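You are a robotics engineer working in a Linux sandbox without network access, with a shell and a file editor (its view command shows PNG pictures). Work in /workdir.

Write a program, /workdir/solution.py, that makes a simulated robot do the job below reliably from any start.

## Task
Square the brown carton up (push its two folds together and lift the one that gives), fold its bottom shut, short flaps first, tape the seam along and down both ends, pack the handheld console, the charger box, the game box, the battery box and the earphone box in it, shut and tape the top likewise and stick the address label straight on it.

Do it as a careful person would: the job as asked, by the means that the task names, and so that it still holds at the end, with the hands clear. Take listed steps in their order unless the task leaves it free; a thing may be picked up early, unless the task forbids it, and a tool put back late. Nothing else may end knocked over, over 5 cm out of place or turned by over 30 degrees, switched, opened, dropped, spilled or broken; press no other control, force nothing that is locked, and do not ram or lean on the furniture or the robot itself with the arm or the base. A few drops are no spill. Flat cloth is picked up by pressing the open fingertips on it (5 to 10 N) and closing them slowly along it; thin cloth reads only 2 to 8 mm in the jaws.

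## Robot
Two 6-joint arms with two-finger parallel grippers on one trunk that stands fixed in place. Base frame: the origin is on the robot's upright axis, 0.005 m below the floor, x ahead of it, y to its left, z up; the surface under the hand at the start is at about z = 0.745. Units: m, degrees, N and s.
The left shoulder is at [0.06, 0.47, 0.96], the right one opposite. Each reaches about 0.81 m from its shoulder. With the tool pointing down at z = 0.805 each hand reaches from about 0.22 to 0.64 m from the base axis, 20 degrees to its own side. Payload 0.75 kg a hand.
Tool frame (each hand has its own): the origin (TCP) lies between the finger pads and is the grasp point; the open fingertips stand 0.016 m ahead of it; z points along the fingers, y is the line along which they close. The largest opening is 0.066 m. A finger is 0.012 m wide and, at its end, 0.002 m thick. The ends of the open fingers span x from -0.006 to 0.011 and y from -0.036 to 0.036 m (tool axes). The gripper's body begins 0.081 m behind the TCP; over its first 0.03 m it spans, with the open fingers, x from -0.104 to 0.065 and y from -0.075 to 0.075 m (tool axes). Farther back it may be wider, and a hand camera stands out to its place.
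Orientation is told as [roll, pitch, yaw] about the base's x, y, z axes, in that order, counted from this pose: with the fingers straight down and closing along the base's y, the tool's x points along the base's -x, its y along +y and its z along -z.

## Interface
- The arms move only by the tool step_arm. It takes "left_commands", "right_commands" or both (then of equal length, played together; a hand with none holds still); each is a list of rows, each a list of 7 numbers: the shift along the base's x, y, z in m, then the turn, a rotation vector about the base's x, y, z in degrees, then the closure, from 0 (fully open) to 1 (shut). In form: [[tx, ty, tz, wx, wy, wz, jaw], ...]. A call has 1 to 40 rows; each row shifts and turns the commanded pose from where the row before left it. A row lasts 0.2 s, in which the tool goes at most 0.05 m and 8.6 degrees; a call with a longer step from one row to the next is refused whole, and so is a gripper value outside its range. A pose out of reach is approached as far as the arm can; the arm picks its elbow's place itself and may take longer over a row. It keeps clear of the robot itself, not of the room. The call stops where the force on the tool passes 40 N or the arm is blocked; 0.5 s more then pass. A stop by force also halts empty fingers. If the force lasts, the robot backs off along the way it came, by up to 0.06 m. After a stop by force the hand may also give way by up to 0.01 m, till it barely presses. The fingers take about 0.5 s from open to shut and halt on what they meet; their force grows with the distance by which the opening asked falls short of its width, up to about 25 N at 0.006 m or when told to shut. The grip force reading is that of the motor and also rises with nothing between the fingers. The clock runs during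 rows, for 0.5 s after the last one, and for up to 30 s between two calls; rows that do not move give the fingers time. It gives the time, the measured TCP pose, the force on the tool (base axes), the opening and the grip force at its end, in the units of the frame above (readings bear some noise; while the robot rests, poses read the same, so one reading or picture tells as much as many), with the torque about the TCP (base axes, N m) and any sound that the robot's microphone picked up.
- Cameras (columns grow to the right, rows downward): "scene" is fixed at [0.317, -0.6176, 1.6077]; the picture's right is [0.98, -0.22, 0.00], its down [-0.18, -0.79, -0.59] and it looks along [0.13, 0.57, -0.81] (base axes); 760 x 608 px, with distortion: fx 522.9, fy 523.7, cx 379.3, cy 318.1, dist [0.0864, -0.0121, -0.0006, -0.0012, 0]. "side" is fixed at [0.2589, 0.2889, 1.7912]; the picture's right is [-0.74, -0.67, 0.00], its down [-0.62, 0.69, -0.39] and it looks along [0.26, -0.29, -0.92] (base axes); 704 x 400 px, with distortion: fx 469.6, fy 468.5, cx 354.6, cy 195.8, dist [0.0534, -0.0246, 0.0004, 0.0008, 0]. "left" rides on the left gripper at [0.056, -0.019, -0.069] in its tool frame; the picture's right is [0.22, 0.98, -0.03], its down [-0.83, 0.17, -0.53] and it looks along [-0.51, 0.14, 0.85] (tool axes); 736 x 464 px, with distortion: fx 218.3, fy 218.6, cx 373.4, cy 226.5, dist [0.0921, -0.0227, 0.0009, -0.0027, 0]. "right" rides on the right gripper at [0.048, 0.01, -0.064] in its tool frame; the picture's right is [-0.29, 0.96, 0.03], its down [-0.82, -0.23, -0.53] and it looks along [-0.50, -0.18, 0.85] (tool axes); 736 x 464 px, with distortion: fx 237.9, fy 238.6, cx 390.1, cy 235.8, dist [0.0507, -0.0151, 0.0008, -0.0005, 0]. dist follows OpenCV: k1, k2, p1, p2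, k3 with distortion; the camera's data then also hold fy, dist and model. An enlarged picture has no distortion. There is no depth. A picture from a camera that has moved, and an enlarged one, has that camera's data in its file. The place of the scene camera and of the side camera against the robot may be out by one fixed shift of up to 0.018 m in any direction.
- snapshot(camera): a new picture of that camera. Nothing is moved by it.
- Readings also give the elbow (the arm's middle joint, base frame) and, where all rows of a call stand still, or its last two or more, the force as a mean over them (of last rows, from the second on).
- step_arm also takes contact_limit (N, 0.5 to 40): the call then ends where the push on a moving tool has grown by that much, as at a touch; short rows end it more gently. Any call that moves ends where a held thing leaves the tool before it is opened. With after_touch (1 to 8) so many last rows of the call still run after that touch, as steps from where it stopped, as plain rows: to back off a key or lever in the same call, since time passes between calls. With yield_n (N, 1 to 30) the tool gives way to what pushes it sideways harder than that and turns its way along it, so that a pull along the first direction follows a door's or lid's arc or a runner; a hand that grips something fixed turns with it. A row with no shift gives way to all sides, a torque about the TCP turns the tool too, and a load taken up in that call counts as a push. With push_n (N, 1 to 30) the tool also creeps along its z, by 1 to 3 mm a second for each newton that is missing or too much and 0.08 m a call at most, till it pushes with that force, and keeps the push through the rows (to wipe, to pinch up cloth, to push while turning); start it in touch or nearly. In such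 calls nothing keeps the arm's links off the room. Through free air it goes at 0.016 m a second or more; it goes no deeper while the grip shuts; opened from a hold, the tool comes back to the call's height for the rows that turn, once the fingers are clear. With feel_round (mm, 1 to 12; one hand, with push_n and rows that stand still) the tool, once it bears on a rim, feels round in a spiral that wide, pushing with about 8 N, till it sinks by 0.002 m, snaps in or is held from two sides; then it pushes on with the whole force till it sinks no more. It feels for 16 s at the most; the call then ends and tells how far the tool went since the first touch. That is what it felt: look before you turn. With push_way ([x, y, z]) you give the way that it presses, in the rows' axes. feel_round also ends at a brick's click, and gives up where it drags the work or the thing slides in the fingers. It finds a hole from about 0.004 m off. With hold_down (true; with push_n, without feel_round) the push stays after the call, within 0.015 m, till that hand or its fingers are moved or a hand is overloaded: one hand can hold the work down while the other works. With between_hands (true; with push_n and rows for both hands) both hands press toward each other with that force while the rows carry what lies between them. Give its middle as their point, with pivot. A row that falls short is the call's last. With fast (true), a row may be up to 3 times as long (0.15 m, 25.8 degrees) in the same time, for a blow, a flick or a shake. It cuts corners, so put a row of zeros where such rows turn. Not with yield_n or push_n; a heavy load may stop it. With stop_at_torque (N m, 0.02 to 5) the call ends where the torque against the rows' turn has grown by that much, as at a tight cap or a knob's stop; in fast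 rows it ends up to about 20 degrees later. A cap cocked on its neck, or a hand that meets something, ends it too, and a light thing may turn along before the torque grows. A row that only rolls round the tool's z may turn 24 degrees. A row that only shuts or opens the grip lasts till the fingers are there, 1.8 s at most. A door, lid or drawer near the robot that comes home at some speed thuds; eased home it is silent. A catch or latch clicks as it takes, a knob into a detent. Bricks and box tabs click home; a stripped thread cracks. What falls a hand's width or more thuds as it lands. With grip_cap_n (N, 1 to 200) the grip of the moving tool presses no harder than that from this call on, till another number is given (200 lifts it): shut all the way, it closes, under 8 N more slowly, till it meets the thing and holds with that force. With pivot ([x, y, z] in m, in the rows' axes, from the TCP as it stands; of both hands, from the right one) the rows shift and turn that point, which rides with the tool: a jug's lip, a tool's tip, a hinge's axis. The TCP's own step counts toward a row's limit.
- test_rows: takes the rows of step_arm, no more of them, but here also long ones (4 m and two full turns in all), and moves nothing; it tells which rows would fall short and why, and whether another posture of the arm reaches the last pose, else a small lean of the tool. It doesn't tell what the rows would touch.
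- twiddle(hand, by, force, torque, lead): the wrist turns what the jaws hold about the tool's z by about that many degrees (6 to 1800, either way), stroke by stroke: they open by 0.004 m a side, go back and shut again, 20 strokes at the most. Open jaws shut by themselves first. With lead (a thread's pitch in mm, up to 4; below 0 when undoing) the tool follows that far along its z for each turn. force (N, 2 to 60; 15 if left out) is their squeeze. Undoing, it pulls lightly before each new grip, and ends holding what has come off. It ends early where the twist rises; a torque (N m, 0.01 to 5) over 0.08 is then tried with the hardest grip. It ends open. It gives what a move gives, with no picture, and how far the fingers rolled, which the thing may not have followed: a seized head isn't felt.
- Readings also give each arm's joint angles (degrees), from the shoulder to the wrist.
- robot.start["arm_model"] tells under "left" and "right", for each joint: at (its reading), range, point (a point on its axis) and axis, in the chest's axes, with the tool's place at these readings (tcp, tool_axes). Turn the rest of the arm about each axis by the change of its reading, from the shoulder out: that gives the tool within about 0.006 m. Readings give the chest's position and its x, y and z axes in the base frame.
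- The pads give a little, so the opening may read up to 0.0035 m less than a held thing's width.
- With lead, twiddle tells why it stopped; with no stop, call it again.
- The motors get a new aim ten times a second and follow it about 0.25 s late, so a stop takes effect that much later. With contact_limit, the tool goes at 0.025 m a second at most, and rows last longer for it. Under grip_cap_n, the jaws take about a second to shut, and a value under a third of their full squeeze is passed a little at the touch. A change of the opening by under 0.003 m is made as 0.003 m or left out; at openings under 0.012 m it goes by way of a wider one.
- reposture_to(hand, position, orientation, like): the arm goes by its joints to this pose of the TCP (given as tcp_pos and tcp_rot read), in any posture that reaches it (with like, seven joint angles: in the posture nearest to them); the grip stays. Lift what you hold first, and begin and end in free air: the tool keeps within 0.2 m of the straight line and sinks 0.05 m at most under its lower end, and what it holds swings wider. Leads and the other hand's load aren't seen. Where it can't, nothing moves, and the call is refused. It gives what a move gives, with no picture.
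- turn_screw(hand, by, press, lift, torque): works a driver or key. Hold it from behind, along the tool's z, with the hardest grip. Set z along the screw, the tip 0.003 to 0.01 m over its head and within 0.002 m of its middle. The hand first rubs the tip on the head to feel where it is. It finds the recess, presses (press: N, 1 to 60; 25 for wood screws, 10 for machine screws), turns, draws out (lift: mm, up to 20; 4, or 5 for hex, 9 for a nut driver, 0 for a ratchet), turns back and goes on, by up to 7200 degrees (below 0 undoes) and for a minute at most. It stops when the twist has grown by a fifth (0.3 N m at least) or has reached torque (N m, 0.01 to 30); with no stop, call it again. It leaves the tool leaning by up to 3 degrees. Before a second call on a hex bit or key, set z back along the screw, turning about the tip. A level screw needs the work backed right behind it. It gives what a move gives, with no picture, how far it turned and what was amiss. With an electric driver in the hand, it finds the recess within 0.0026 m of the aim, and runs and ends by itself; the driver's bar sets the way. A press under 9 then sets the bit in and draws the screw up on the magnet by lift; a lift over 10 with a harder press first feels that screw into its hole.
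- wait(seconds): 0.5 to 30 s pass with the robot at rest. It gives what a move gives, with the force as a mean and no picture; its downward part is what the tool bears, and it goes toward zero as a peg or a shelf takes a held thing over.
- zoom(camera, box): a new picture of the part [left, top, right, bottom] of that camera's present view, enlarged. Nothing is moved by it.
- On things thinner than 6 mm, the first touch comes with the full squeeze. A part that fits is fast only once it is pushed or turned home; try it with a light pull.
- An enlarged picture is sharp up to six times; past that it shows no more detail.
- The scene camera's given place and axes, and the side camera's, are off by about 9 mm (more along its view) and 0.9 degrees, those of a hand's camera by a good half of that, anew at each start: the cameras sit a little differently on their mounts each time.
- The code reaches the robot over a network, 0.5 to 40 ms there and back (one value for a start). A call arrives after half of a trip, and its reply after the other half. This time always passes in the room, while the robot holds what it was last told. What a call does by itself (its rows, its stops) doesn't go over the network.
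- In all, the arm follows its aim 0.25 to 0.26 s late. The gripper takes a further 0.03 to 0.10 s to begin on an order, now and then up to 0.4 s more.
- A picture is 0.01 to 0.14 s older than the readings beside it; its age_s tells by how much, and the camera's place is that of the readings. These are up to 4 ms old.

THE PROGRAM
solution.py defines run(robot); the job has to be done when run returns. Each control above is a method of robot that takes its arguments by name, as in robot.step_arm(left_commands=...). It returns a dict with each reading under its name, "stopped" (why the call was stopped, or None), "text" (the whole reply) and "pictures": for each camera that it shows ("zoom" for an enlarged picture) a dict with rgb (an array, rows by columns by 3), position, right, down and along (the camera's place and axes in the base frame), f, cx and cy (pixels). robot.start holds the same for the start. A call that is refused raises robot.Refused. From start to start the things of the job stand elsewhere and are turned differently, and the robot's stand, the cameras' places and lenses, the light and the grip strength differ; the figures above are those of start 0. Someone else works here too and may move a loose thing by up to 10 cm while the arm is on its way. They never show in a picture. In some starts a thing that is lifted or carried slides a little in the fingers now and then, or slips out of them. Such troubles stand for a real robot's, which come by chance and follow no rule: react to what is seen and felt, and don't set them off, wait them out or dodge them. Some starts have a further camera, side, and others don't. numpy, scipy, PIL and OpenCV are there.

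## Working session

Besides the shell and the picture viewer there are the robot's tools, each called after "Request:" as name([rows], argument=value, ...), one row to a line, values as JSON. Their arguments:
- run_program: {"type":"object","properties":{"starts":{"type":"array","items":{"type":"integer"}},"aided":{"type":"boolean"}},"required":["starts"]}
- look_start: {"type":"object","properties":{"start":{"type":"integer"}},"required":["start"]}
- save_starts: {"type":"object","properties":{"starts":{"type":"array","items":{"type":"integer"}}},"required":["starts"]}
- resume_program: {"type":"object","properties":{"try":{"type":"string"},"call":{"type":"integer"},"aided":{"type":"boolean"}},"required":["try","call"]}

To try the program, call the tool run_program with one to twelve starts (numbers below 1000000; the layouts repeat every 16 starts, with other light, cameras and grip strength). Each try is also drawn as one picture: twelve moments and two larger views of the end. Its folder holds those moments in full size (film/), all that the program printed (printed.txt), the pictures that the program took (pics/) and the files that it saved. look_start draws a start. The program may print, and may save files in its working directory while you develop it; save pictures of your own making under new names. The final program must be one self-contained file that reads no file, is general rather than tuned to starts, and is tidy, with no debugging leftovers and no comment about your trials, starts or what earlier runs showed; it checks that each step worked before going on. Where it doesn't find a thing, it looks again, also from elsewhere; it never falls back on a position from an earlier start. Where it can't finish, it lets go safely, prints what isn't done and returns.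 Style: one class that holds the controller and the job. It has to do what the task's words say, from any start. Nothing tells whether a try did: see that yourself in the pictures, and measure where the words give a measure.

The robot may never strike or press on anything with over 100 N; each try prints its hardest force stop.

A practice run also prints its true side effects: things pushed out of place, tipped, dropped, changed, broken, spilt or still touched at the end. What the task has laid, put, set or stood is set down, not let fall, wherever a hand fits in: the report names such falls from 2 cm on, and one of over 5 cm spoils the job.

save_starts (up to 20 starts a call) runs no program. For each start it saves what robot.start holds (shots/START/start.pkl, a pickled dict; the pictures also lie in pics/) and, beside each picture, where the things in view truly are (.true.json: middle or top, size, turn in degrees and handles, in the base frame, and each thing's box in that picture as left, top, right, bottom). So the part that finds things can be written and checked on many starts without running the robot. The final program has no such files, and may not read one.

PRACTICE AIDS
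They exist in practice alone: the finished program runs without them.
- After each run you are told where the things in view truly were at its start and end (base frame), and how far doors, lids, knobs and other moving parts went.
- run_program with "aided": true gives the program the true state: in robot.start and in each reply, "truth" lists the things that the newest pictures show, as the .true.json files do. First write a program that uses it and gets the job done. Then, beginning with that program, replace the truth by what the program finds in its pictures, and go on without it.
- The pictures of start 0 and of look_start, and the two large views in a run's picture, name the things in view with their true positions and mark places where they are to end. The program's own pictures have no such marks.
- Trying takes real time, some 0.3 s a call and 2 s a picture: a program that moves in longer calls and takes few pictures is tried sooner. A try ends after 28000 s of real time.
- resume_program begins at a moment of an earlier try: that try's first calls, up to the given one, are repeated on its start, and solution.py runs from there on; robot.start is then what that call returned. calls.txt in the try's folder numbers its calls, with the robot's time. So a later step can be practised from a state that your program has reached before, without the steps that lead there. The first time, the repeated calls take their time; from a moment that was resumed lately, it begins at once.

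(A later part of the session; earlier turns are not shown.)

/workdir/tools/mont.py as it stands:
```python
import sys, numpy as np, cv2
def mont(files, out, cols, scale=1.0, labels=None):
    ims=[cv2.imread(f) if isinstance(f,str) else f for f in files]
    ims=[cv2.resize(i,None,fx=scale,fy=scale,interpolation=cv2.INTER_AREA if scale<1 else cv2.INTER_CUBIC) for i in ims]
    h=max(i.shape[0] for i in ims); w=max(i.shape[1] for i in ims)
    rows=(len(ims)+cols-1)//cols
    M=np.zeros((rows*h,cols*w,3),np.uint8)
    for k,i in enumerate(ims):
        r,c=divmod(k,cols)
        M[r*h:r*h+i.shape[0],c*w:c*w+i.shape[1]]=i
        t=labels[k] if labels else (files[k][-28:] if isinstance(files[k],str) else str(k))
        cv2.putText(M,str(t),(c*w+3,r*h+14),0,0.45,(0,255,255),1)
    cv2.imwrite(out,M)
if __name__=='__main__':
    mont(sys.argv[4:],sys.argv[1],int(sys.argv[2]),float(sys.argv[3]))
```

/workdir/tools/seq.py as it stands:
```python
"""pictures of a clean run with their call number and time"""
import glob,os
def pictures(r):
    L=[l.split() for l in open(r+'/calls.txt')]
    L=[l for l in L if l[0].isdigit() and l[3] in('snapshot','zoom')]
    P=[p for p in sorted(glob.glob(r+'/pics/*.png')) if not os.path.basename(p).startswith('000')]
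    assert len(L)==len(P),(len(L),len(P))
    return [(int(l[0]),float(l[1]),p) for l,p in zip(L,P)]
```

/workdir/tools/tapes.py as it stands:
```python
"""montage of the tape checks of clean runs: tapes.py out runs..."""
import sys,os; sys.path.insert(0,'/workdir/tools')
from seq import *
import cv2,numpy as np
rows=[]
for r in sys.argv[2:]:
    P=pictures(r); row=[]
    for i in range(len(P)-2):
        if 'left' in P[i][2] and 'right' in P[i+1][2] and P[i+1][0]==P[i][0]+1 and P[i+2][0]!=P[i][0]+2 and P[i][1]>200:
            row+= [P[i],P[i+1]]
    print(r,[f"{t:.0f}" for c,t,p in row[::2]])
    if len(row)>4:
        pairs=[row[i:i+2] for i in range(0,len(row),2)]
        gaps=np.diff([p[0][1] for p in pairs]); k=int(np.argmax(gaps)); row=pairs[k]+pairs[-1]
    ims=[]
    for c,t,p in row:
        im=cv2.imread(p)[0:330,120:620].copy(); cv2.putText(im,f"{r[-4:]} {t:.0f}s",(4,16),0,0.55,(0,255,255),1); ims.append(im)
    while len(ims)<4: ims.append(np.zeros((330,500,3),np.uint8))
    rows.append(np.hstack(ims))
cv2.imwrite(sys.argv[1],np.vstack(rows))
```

```bash
cd /workdir; cat tools/rhythm.py | head -30; python3 tools/rhythm.py runs/151_* | cut -c1-260; python3 tools/tapes.py tmp/v.png runs/151_start88000*; python3 tools/tapes.py tmp/v2.png runs/151_start88001*
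```

```text
"""compact rhythm of a clean run: moves between pictures"""
import sys; sys.path.insert(0,'/workdir/tools')
from seq import *
for r in sys.argv[1:]:
    o=[]; last=0
    for c,t,p in pictures(r):
        n=os.path.basename(p).split('_')[1][0]
        if c-last>1: o.append(f' {t:.0f}:{c-last-1}')
        o.append(n if n in 'lr' else ''); last=c
    print(r,''.join(o))
runs/151_start880002  5:2lr 8:1lr 11:1lr 13:1lr 17:1lr 22:1lr 24:1lr 27:1lr 31:1lr 34:1lr 36:1lr 40:1lr 50:2 68:1r 70:1r 73:1l 75:1lrll 80:1lr 90:3lr 119:11lr 149:7lr 169:8lr 205:8lr 227:4lr 248:5lr 256:1r 262:1r 281:9r 287:1r 306:7lr 383:29lr 388:1lr 404:4lr 
runs/151_start880004  5:2lr 8:1lr 11:1lr 13:1lr 17:1lr 22:1lr 25:1lr 27:1lr 31:1lr 34:1lr 37:1lr 41:1lr 51:2 70:1r 72:1r 75:1l 77:1lrll 82:1lr 94:3lr 122:11lr 152:7lr 172:8lr 209:8lr 230:4lr 252:5lr 274:4lr 277:1r 284:1r 303:7lr 381:29lr 386:1lr 402:4lr 425:6l
runs/151_start880005  5:2lr 8:1lr 11:1lr 13:1lr 17:1lr 22:1lr 24:1lr 27:1lr 31:1lr 34:1lr 37:1lr 40:1lr 50:2 70:1r 73:1r 76:1l 77:1lrll 82:1lr 94:3lr 103:3lr 132:11lr 162:7lr 182:8lr 218:8lr 240:4lr 261:5lr 267:1r 274:1r 292:7lr 371:29lr 376:1lr 392:4lr 414:6l
runs/151_start880006  5:2lr 8:1lr 11:1lr 13:1lr 17:1lr 22:1lr 24:1lr 27:1lr 31:1lr 34:1lr 37:1lr 40:1lr 50:2 70:1r 72:1r 75:1l 77:1lrll 82:1lr 94:3lr 122:11lr 153:7lr 172:8lr 209:8lr 231:4lr 252:5lr 259:1r 266:1r 284:7lr 362:29lr 367:1lr 383:4lr 406:6lr 426:8l
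runs/151_start880007  5:2lr 8:1lr 11:1lr 13:1lr 17:1lr 22:1lr 24:1lr 27:1lr 31:1lr 34:1lr 37:1lr 40:1lr 50:2 70:1r 72:1r 75:1l 77:1lrll 82:1lr 94:3lr 124:11lr 154:7lr 174:8lr 210:8lr 231:4lr 253:5lr 260:1r 266:1r 285:9r 292:1r 311:7lr 389:29lr 395:1lr 410:4lr 
runs/151_start880008  5:2lr 7:1lr 11:1lr 13:1lr 16:1lr 21:1lr 24:1lr 26:1lr 30:1lr 34:1lr 36:1lr 40:1lr 50:2 69:1r 72:1r 75:1l 76:1lrll 82:1lr 91:3lr 120:11lr 150:7lr 170:8lr 207:8lr 212:1lr 213:1lr 215:1lr 234:4lr 255:5lr 262:1r 268:1r 286:7lr 366:29lr 371:1l
runs/151_start880010  6:2lr 8:1lr 12:1lr 14:1lr 17:1lr 22:1lr 25:1lr 28:1lr 32:1lr 34:1lr 37:1lr 41:1lr 51:2 70:1r 73:1r 76:1l 77:1lrll 83:1lr 95:3lr 124:11lr 154:7lr 174:8lr 211:8lr 233:4lr 253:5lr 260:1r 267:1r 287:9r 293:1r 312:7lr 389:29lr 394:1lr 410:4lr 
runs/151_start880011  5:2lr 8:1lr 11:1lr 14:1lr 18:1lr 22:1lr 25:1lr 28:1lr 32:1lr 35:1lr 38:1lr 42:1lr 52:2 72:1r 75:1r 78:1l 80:1lrll 86:1lr 96:3lr 126:11lr 157:7lr 176:8lr 214:8lr 235:4lr 256:5lr 263:1r 269:1r 290:9r 296:1r 315:7lr 393:29lr 399:1lr 415:4lr 
runs/151_start880012  6:2lr 8:1lr 12:1lr 14:1lr 18:1lr 23:1lr 25:1lr 28:1lr 32:1lr 35:1lr 38:1lr 42:1lr 52:2 70:1r 73:1r 75:1l 77:1lrll 83:1lr 95:3lr 125:11lr 155:7lr 176:8lr 212:8lr 234:4lr 255:5lr 262:1r 268:1r 287:7lr 366:29lr 371:1lr 388:4lr 410:6lr 431:8l
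runs/151_start880013  5:2lr 8:1lr 11:1lr 14:1lr 17:1lr 22:1lr 25:1lr 27:1lr 31:1lr 34:1lr 37:1lr 40:1lr 51:2 72:1r 74:1r 77:1l 79:1lrll 84:1lr 115:16lr 125:3lr 154:11lr 184:7lr 204:8lr 241:8lr 262:4lr 283:5lr 290:1r 296:1r 315:7lr 393:29lr 398:1lr 414:4lr 436:
runs/151_start880014  5:2lr 8:1lr 11:1lr 14:1lr 17:1lr 22:1lr 25:1lr 27:1lr 31:1lr 34:1lr 37:1lr 40:1lr 50:2 70:1r 73:1r 76:1l 77:1lrll 83:1lr 93:3lr 122:11lr 152:7lr 172:8lr 208:8lr 229:4lr 251:5lr 258:1r 264:1r 282:9r 288:1r 306:7lr 384:29lr 389:1lr 405:4lr 
runs/151_start880015  5:2lr 8:1lr 11:1lr 13:1lr 17:1lr 22:1lr 24:1lr 27:1lr 31:1lr 34:1lr 37:1lr 40:1lr 50:2 69:1r 72:1r 75:1l 76:1lrll 81:1lr 93:3lr 122:11lr 152:7lr 172:8lr 209:8lr 230:4lr 251:5lr 258:1r 264:1r 283:7lr 360:29lr 365:1lr 381:4lr 404:6lr 424:8l
runs/151_start880002 ['388', '882']
runs/151_start880004 ['386', '922']
runs/151_start880005 ['376', '839']
runs/151_start880006 ['367', '830']
runs/151_start880007 ['395', '921']
runs/151_start880008 ['371', '827']
runs/151_start880010 ['394', '916']
runs/151_start880011 ['399', '880']
runs/151_start880012 ['371', '892']
runs/151_start880013 ['398', '895']
runs/151_start880014 ['389', '887']
runs/151_start880015 ['365', '744', '855']
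```

View /workdir/tmp/v.png

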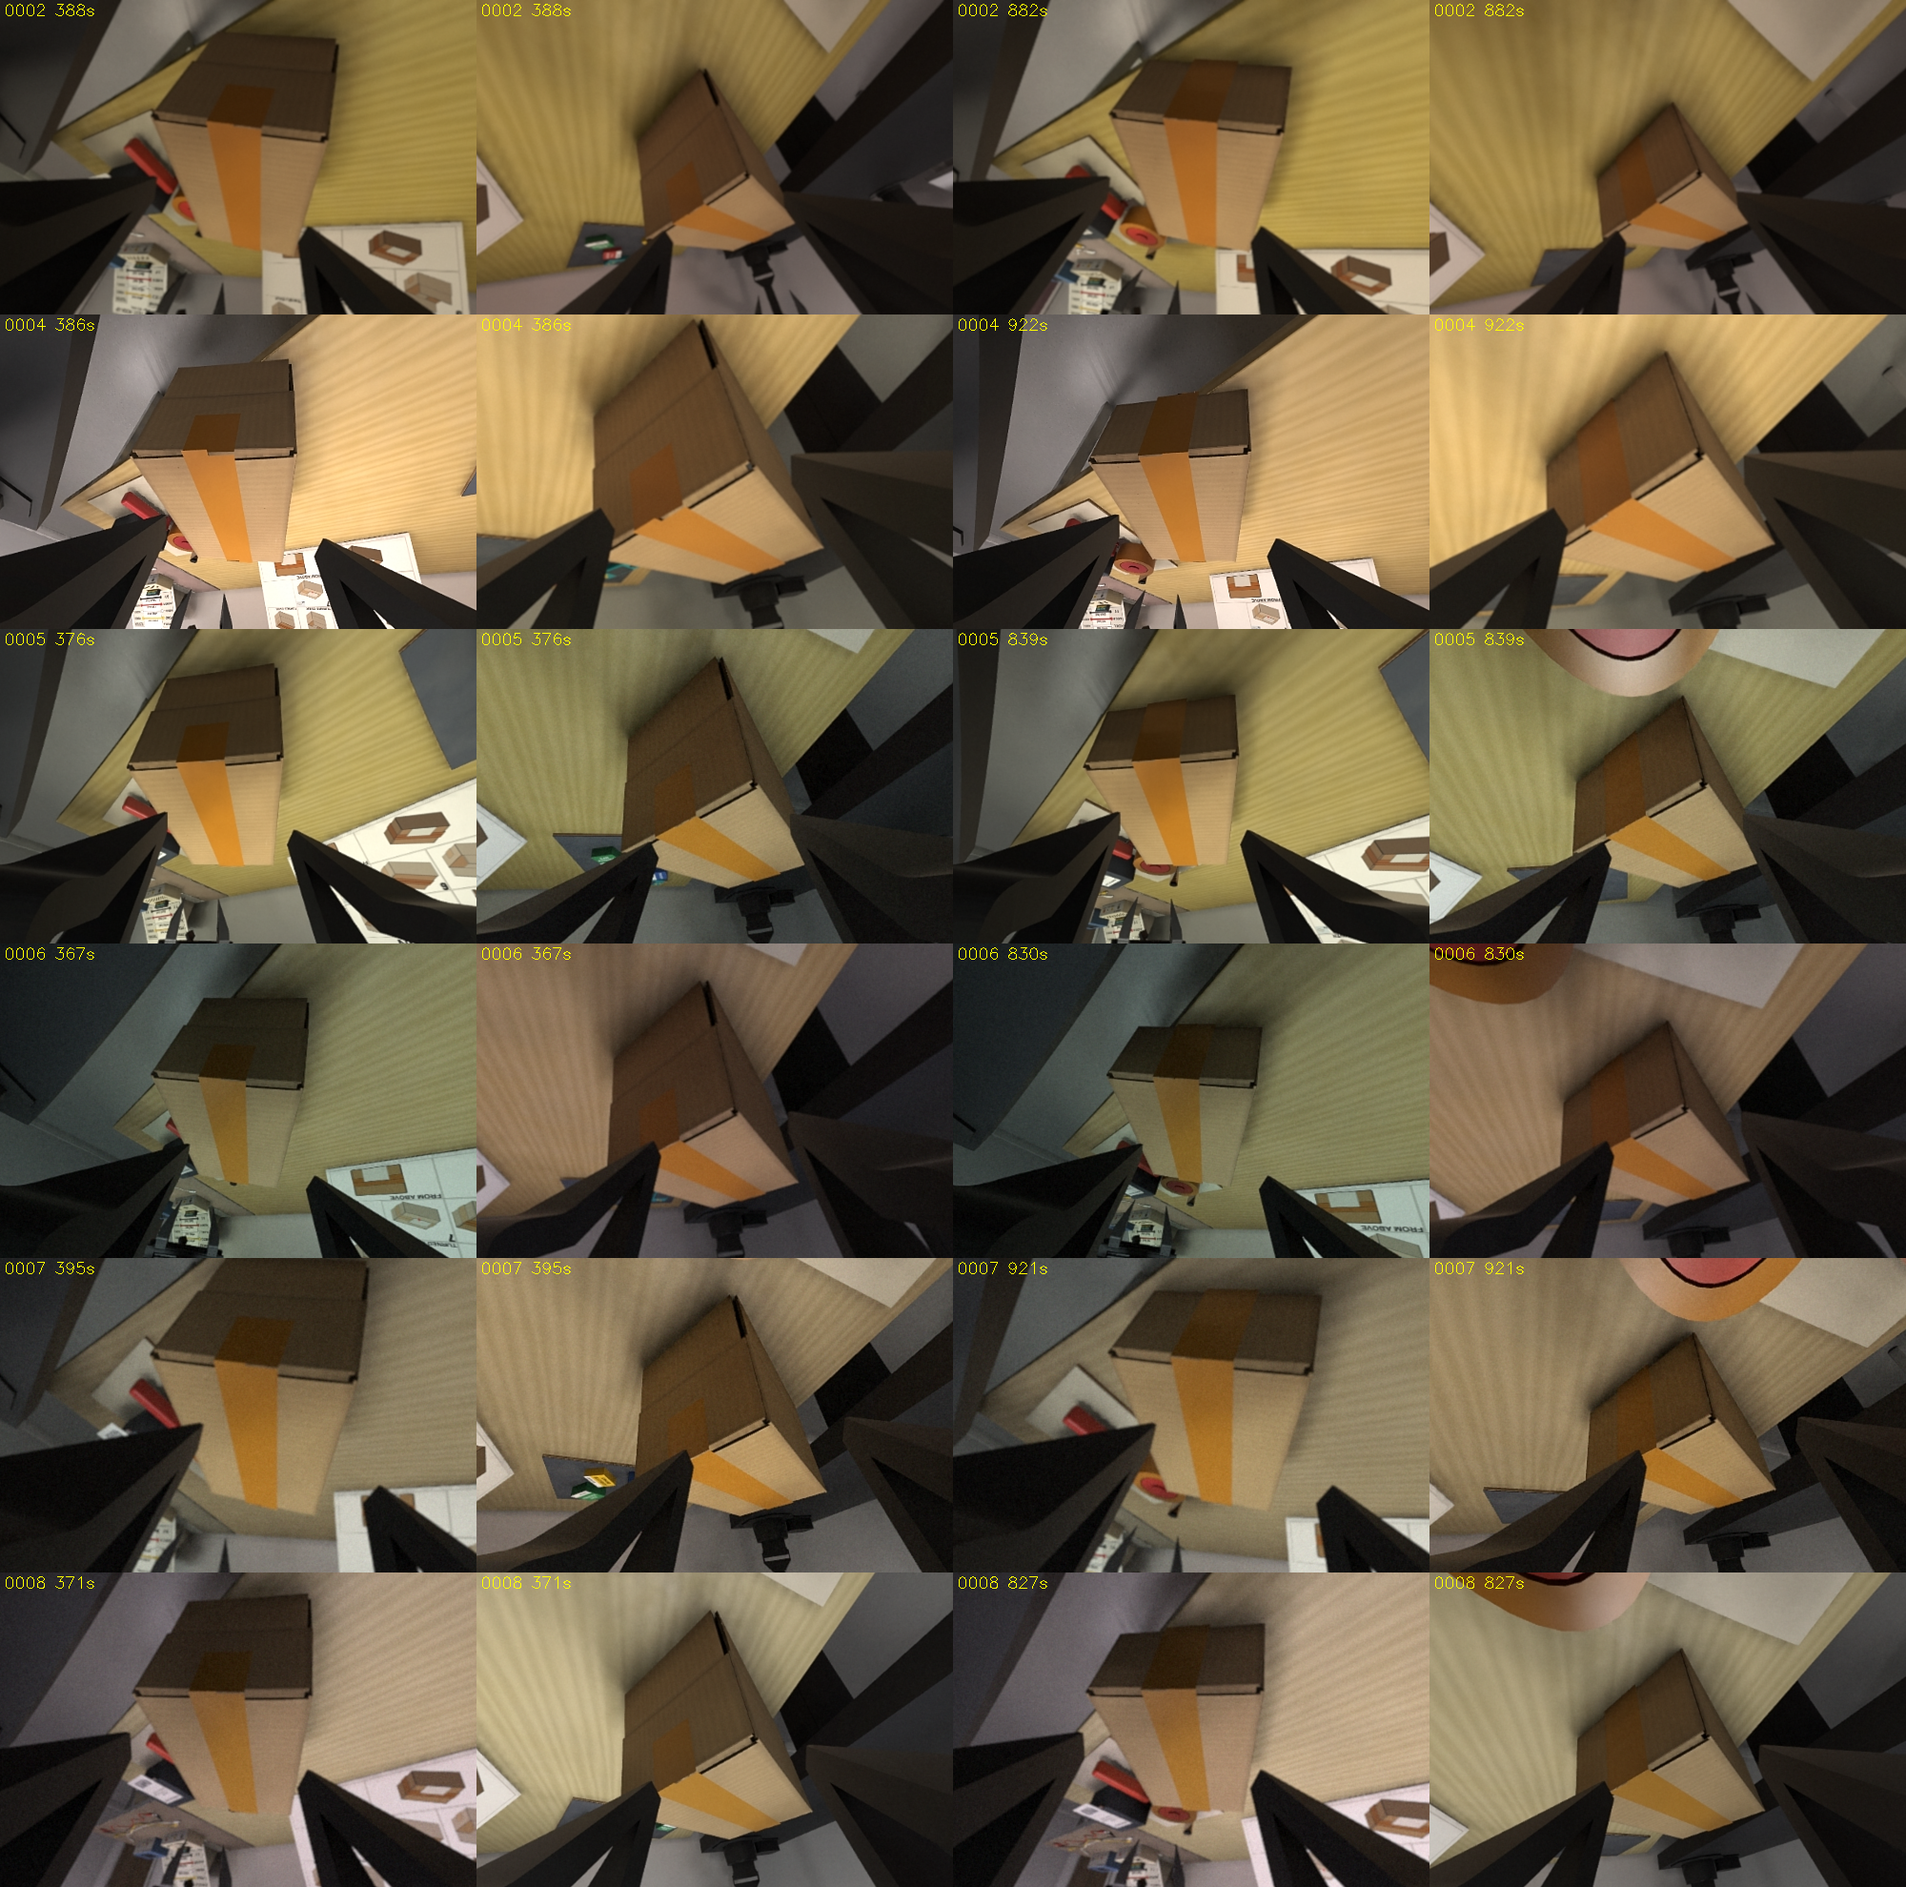

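View /workdir/tmp/v2.png

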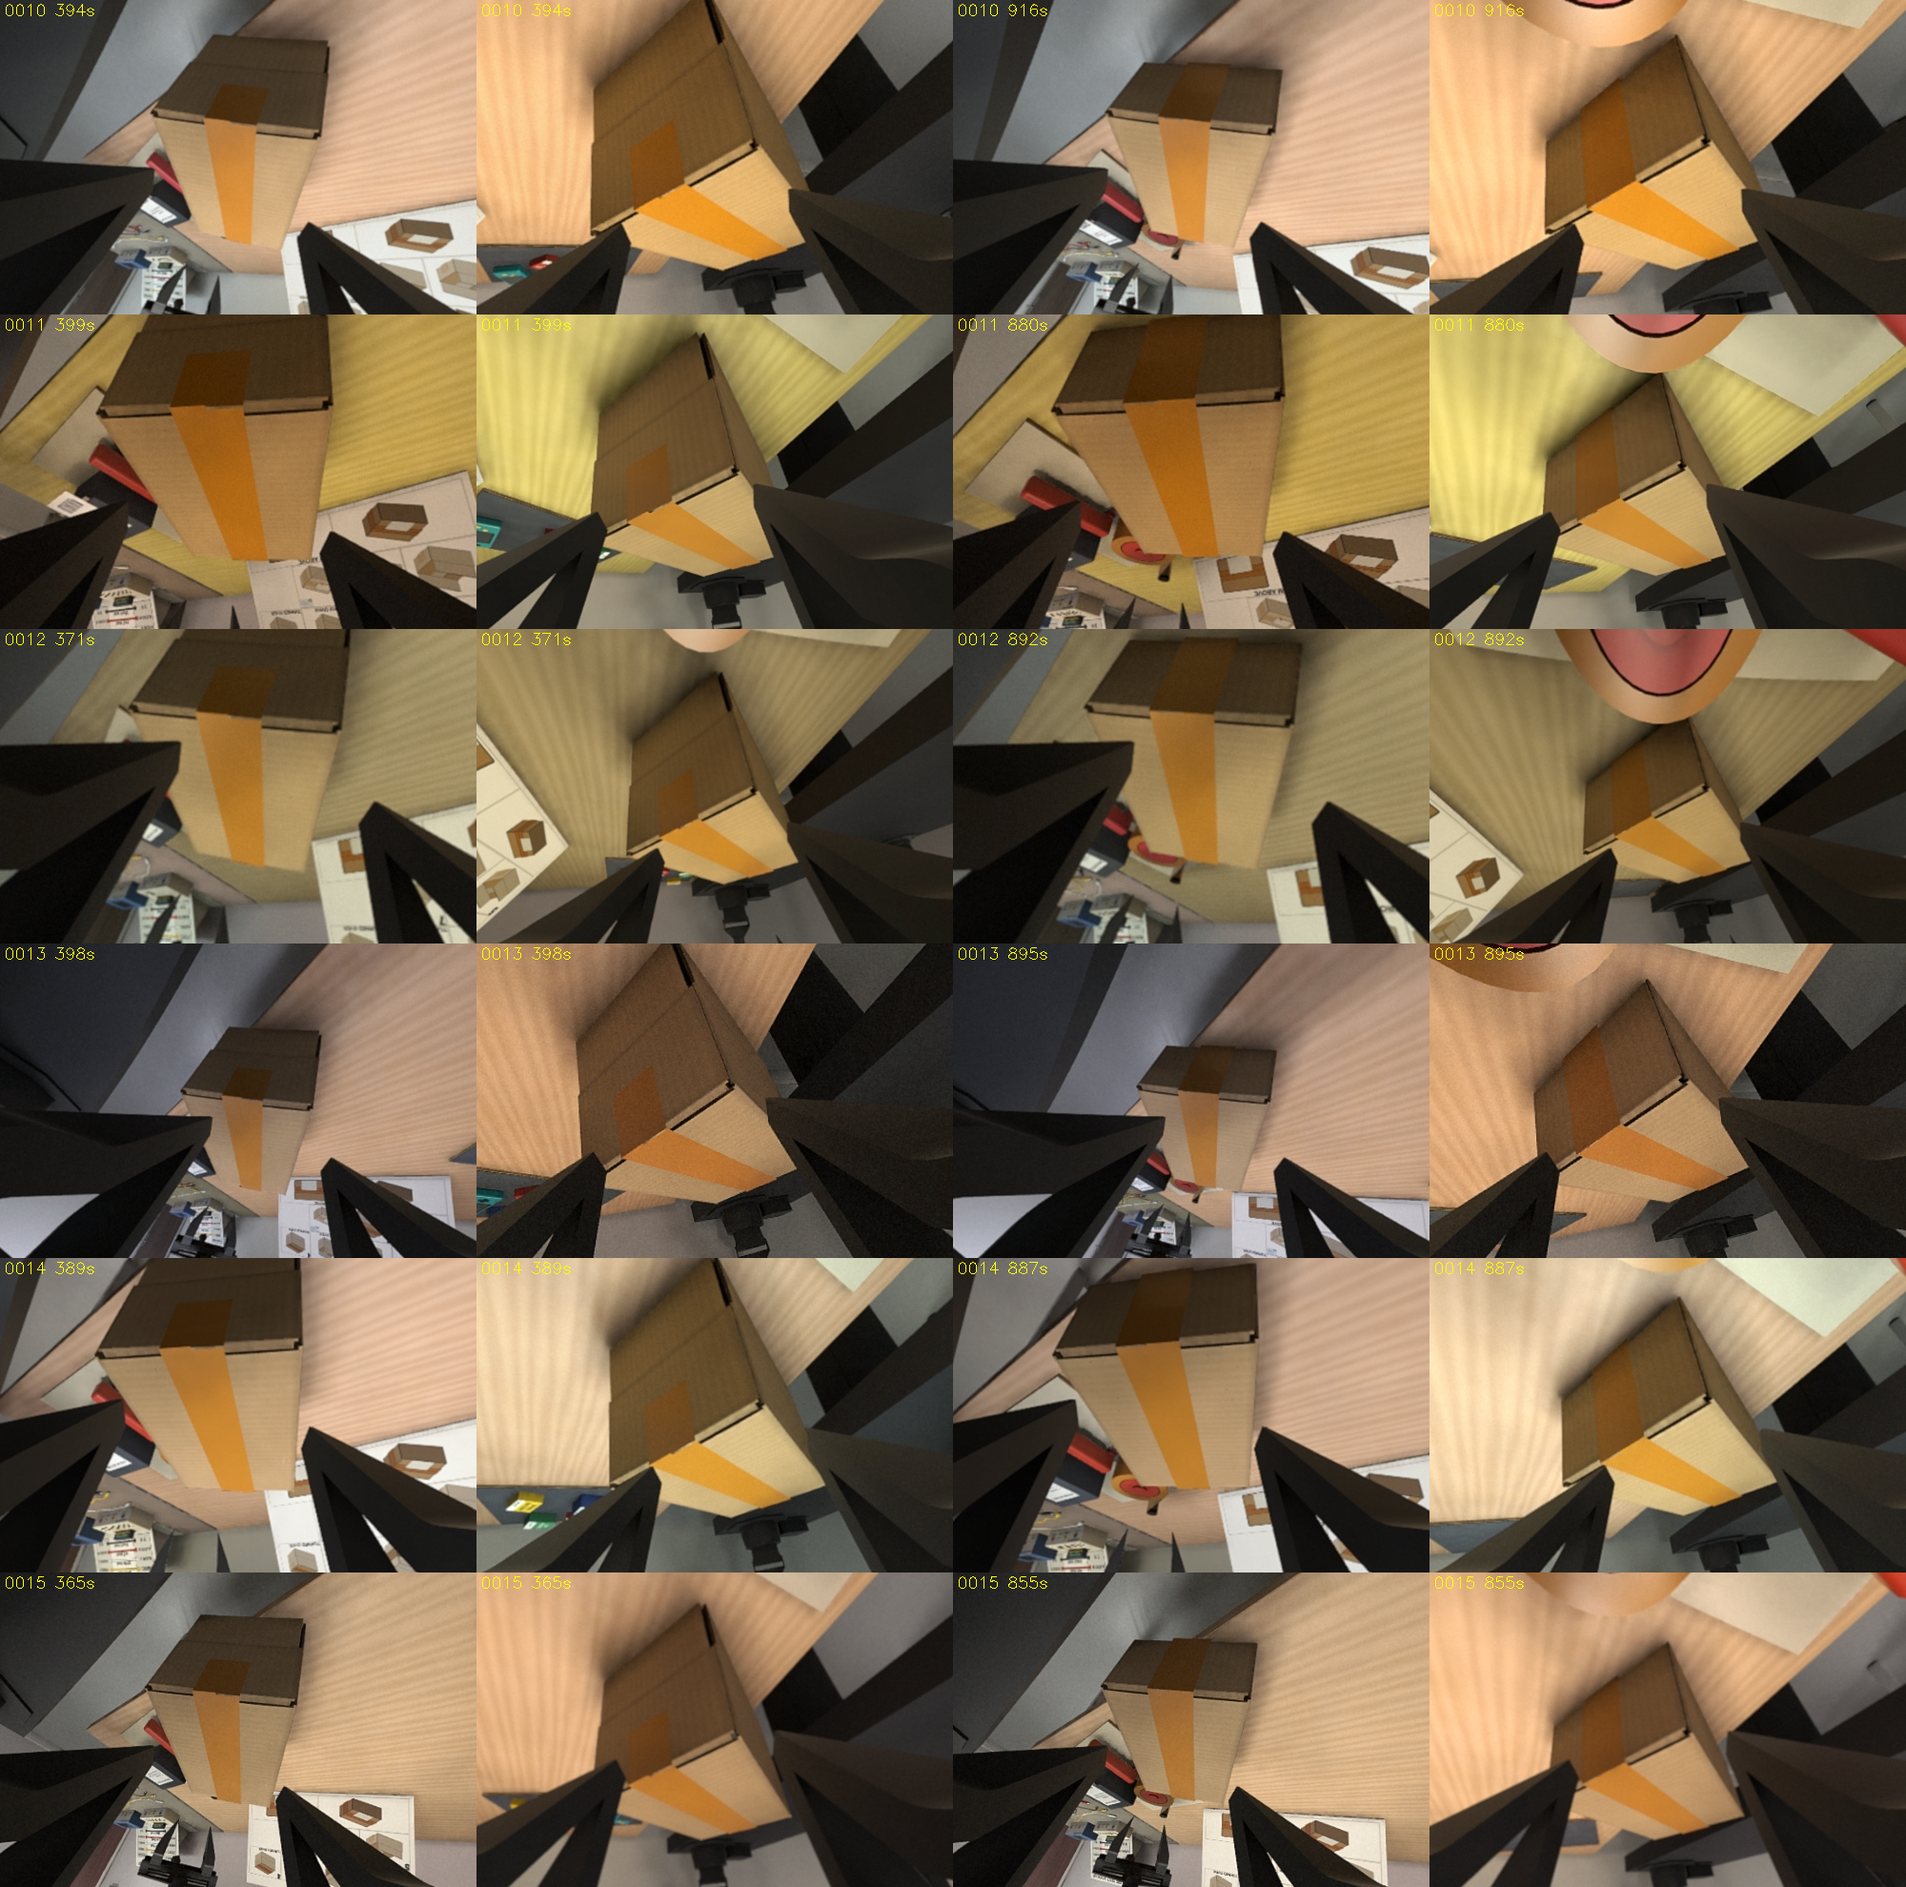

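```bash
cd /workdir; awk '$2>80 && $2<128' runs/151_start880013/calls.txt | tr '\n' ';'; echo; awk '$2>80 && $2<125' runs/151_start880014/calls.txt | tr '\n' ';'; echo; sed -n 27,92p src/d_job.py; ls runs/151_start880013/film
```

```text
67 80.2 s snapshot;68 80.2 s zoom;69 80.2 s zoom;70 80.6 s snapshot;71 80.7 s zoom;72 80.7 s zoom;73 83.9 s step_arm;74 83.9 s snapshot;75 83.9 s snapshot;76 83.9 s zoom;77 84.0 s zoom;78 87.8 s step_arm;79 89.1 s step_arm;80 90.8 s step_arm;81 92.9 s step_arm;82 95.2 s step_arm;83 97.2 s step_arm;84 101.1 s step_arm;85 102.4 s step_arm;86 104.0 s step_arm;87 105.5 s step_arm;88 107.0 s step_arm;89 108.5 s step_arm;90 109.8 s step_arm;91 111.3 s step_arm;92 113.0 s step_arm;93 115.1 s step_arm;94 115.1 s snapshot;95 115.1 s snapshot;96 115.2 s zoom;97 115.2 s zoom;98 119.2 s step_arm;99 123.1 s step_arm;100 125.4 s step_arm;101 125.4 s snapshot;102 125.5 s snapshot;103 125.5 s zoom;104 125.5 s zoom;
73 82.7 s step_arm;74 82.7 s snapshot;75 82.7 s snapshot;76 82.7 s zoom;77 82.7 s zoom;78 86.6 s step_arm;79 90.5 s step_arm;80 92.9 s step_arm;81 92.9 s snapshot;82 92.9 s snapshot;83 92.9 s zoom;84 93.0 s zoom;85 96.8 s step_arm;86 98.1 s step_arm;87 99.8 s step_arm;88 101.8 s step_arm;89 104.1 s step_arm;90 106.0 s step_arm;91 111.0 s step_arm;92 114.5 s wait;93 117.7 s step_arm;94 119.4 s step_arm;95 121.5 s step_arm;96 121.5 s snapshot;97 121.6 s snapshot;98 121.6 s zoom;99 121.6 s zoom;

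    def roomiest(self):
        """The spot for the flat carton that leaves the fingers room beside the boards and the tape roll, and the right shoulder strength to lift."""
        def room(spot):
            middle, u, away = self.on_table(spot)
            fingers = np.array([middle + along * u + aside * away for along in (-0.125, 0.273) for aside in (-0.038, 0, 0.038)])
            card = outline(np.r_[(middle + 0.075 * u)[:2], spot[2]], (0.375, 0.25), 9)
            gaps = [outside(board, BOARD, points).min() + spare for board in self.boards for points, spare in ((fingers, 0), (card, 0.012))]
            arm = forward("right", inverse("right", middle + 0.26 * u, facing(-u, -8)))
            strain = (own_weight(arm) + jacobian(arm)[:, :3] @ (29 * u))[1]
            return min(0.024, np.linalg.norm(fingers - roll, axis=1).min() - 0.068, (15 - strain) / 100, 0.59 - np.linalg.norm(fingers[4] - SHOULDER["right"]), *gaps)

        middle, a, b = self.on_table(self.gun)
        roll, best = middle + ROLL @ np.array([a, b, Z]), np.array([0.46, 0.11, -90])
        spots = best + np.mgrid[-0.08:0.03:0.02, -0.05:0.05:0.004, -20:21:4].reshape(3, -1).T
        merits = [room(spot) - np.sum(((spot - best) * [0.8, 0.8, 0.002]) ** 2) for spot in (self.sleeve[:3], *spots)]
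        return self.sleeve[:3] if merits[0] > max(merits) - 0.005 else spots[np.argmax(merits[1:])]

    def make_room(self):
        """Slides the flat carton to where the fingers can get down beside both folds."""
        def pressing(spot, height, force):
            middle, u, _ = self.on_table(spot, height)
            return self.pressing("left", middle - 0.05 * u, force), self.pressing("right", middle + 0.2 * u, force)

        for _ in range(3):
            start, end = self.sleeve[:3], self.roomiest()
            if np.abs((end - start) * [1, 1, 0.002]).max() < 0.005:
                return
            self.fly(*pressing(start, 0.04, 0))
            self.together([pressing(start, 0.01, 0), *[pressing(spot, 0.01, 5) for spot in np.linspace(start, end, 4)],
                           pressing(end, 0.01, 0), pressing(end, 0.05, 0)], speed=0.05, spin=15)
            self.sleeve[:3] = end
            self.see_sleeve()

    def open_sleeve(self):
        """Pushes the two folds together and lifts the right one, which gives."""
        def beside(apart, height, force=0, lift=0.0):
            middle, u, _ = self.on_table(self.sleeve, height)
            return (Aim(middle - (0.117 + apart) * u + lift / 10 * Z, facing(u, 12), 0, force * u - min(force, 10) * Z),
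                    Aim(middle + (0.267 + apart) * u + (lift + 0.001) * Z, facing(-u, -8), 0, -force * u - min(force, 3) * Z))

        self.make_room()
        self.fly(*beside(0.006, 0.08))
        self.fly(*beside(0.006, 0.02), speed=0.1)
        self.together([beside(0.006, 0.001), [Aim(push=-5 * Z)] * 2], speed=0.03)
        heights = [self.pose(hand).place[2] - 0.001 for hand in HANDS]
        if max(heights) > min(self.table + 0.005, min(heights) + 0.0035):
            raise RuntimeError("the fingers are not down beside the folds")
        self.table = np.mean(heights)
        self.together([beside(0, 0.001, 2), beside(0, 0.001, 22)], speed=0.03)
        self.together([beside(0, 0.001, force, lift) for force, lift in ((25, 0.006), (28, 0.012), (29, 0.017), (20, 0.019))], speed=0.015)
        self.together([self.at_folds(self.sleeve, *stage) for stage in ((10, 17), (14, 15), (20, 13))], speed=0.04, spin=15)
        if np.linalg.norm(self.pose("left").place - self.pose("right").place) < 0.36:
            raise RuntimeError("a fold has slipped from the fingers")
        self.raise_sleeve()

    def at_folds(self, spot, angle, force=0, apart=0.0):
        """The aims of the hands at the lower left and the upper right fold of the opened carton."""
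        middle, u, _ = self.on_table(spot)
        foot = middle - (0.117 + apart) * u + max(0.003, angle / 10000) * Z
        top = middle + (0.117 + apart) * u + 0.15 * lean(u, Z, angle) - 0.006 * Z
        way = unit(top - foot)
        return Aim(foot, facing(u, max(12, angle - 48)), 0, force * way), Aim(top, facing(-u, np.interp(angle, (30, 80), (-8, 10))), 0, -force * way)

    def raise_sleeve(self):
        """Raises the walls between both hands and slides the carton, first sideways and then ahead, to where both reach it best."""
00_0s.png
01_37s.png
02_77s.png
03_113s.png
04_160s.png
05_236s.png
06_308s.png
07_432s.png
08_603s.png
09_792s.png
10_879s.png
11_1020s.png
```

```bash
cd /workdir && cat tools/peek.py && cp tools/peek.py solution.py
```

```text
import numpy as np
def run(robot):
    s = robot.start
    print([l for l in s['text'].split('\n') if 'stop' in l or 'reach' in l or l.startswith('left')])
    for c in ('scene', 'side', 'left', 'right'): robot.snapshot(camera=c)
```

Request:
resume_program(try="151_start880013", call=84, aided=true)

```text
start 880013: the program ran to its end; ended at 101 s after 4 calls; force stops 1, the hardest at 40 N; side effects: none; picture: runs/152_start880013/film.png
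truly, at the start (base frame, m): brown carton middle [0.473, 0.128, 0.744], turned -93.0 degrees; handheld console middle [0.734, 0.376, 0.761], turned 48.0 degrees; brown carton inside top [0.428, 0.131, 0.821], turned -93.0 degrees; charger box middle [0.692, 0.458, 0.768], turned -12.0 degrees; game box middle [0.622, 0.372, 0.76], turned -76.0 degrees; battery box middle [0.576, 0.541, 0.761], turned -99.0 degrees; earphone box middle [0.549, 0.429, 0.764], turned -52.0 degrees; address label middle [0.422, -0.364, 0.826], turned -88.0 degrees; brown carton back bottom flap middle [0.376, -0.017, 0.754], turned to 0.0 degrees (shut 90.0, open 0.0); brown carton right bottom flap middle [0.379, -0.052, 0.747], turned to -0.0 degrees (shut 90.0, open 0.0); brown carton back wall middle [0.465, -0.021, 0.754], turned to 178.0 degrees (shut 90.0, open 0.0); brown carton right wall middle [0.463, -0.057, 0.747], turned to 2.0 degrees (shut 90.0, open 0.0); brown carton front bottom flap middle [0.384, 0.133, 0.744], turned to 0.0 degrees (shut 90.0, open 0.0); brown carton left bottom flap middle [0.39, 0.168, 0.751], turned to 0.0 degrees (shut 90.0, open 0.0); brown carton left wall middle [0.474, 0.163, 0.751], turned to 2.0 degrees (shut 90.0, open 0.0); brown carton back top flap middle [0.554, -0.026, 0.754], turned to 0.0 degrees (shut 90.0, open 0.0)
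truly, at the end (base frame, m): brown carton middle [0.482, 0.112, 0.771], turned -88.0 degrees; handheld console middle [0.734, 0.376, 0.761], turned 48.0 degrees; brown carton inside top [0.437, 0.129, 0.846], turned -88.0 degrees; charger box middle [0.692, 0.458, 0.768], turned -12.0 degrees; game box middle [0.622, 0.372, 0.76], turned -76.0 degrees; battery box middle [0.576, 0.541, 0.761], turned -99.0 degrees; earphone box middle [0.549, 0.429, 0.764], turned -52.0 degrees; address label middle [0.422, -0.364, 0.826], turned -88.0 degrees; brown carton left wall middle [0.481, 0.148, 0.77], turned to 2.5 degrees (shut 90.0, open 0.0); brown carton right wall middle [0.489, -0.067, 0.82], turned to 2.5 degrees (shut 90.0, open 0.0); brown carton left top flap middle [0.566, 0.151, 0.77], turned to -0.0 degrees (shut 90.0, open 0.0); brown carton left bottom flap middle [0.396, 0.144, 0.77], turned to 0.0 degrees (shut 90.0, open 0.0); brown carton back wall middle [0.487, -0.031, 0.818], turned to 177.5 degrees (shut 90.0, open 0.0); brown carton right bottom flap middle [0.404, -0.07, 0.82], turned to -0.0 degrees (shut 90.0, open 0.0); brown carton right top flap middle [0.574, -0.063, 0.82], turned to 0.2 degrees (shut 90.0, open 0.0); brown carton front top flap middle [0.571, 0.115, 0.771], turned to 0.3 degrees (shut 90.0, open 0.0)
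truly, parts that move: brown carton back bottom flap turns from 90 (shut) to 0 (open) degrees: 0 at the start, 0 to 0 on the way, 0 at the end; brown carton right bottom flap turns from 90 (shut) to 0 (open) degrees: -0 at the start, -0 to -0 on the way, -0 at the end; brown carton back wall turns from 90 (shut) to 0 (open) degrees: 178 at the start, 177.5 to 178 on the way, 177.5 at the end; brown carton right wall turns from 90 (shut) to 0 (open) degrees: 2 at the start, 2 to 2.5 on the way, 2.5 at the end; brown carton front bottom flap turns from 90 (shut) to 0 (open) degrees: 0 at the start, 0 to 0 on the way, 0 at the end; brown carton left bottom flap turns from 90 (shut) to 0 (open) degrees: 0 at the start, 0 to 0 on the way, 0 at the end; brown carton left wall turns from 90 (shut) to 0 (open) degrees: 2 at the start, 2 to 2.5 on the way, 2.5 at the end; brown carton back top flap turns from 90 (shut) to 0 (open) degrees: 0 at the start, 0 to 0 on the way, 0 at the end
['left_tcp_pos: [0.4837, 0.2261, 0.7632]', 'left_tcp_rot: [0.4, -19.2, -87.0]', 'left_wrist_force: [-5.4, 3.9, 5.2]', 'left_moment: [-0.04, 0.04, 0.04]', 'left_width: 0.066', 'left_finger_force: 0.2', 'left_joint angles: [23.1, 39.0, 0.0, 93.8, 26.2, 41.2, -82.9]', 'left_elbow: [0.2761, 0.378, 1.156]', "left joints allow a turn about the tool's z of: [90.0, -250.0]", 'stops so far: 1, the hardest at 40 N', 'stopped in row 18 (right hand): the force on the tool passed its limit at 40 N (the readings are from after the stop); the commanded pose is now the measured one']
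```

```bash
cd /workdir && cp tmp/solution_151.py solution.py && cmp solution.py runs/151_start880013/solution.py && echo restored
```

```text
restored
```

```bash
cd /workdir && python3 tools/mont.py tmp/v.png 2 0.8 runs/152_start880013/pics/*scene.png runs/151_start880013/film/03_113s.png
```

```text
(no output)
```

View /workdir/tmp/v.png

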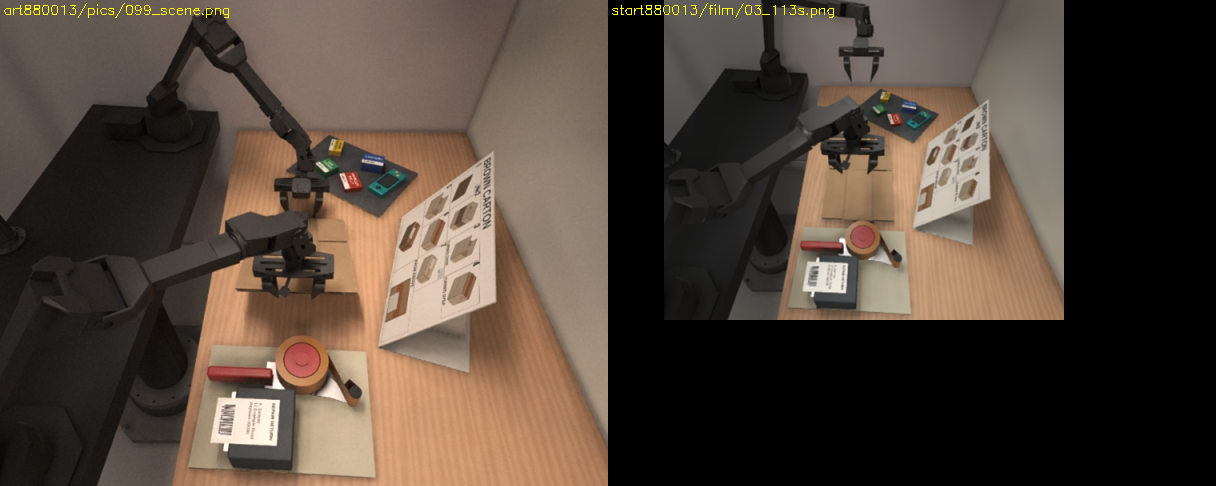

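```bash
cd /workdir; cmp solution.py tmp/solution_151.py && echo same
```

```text
same
```

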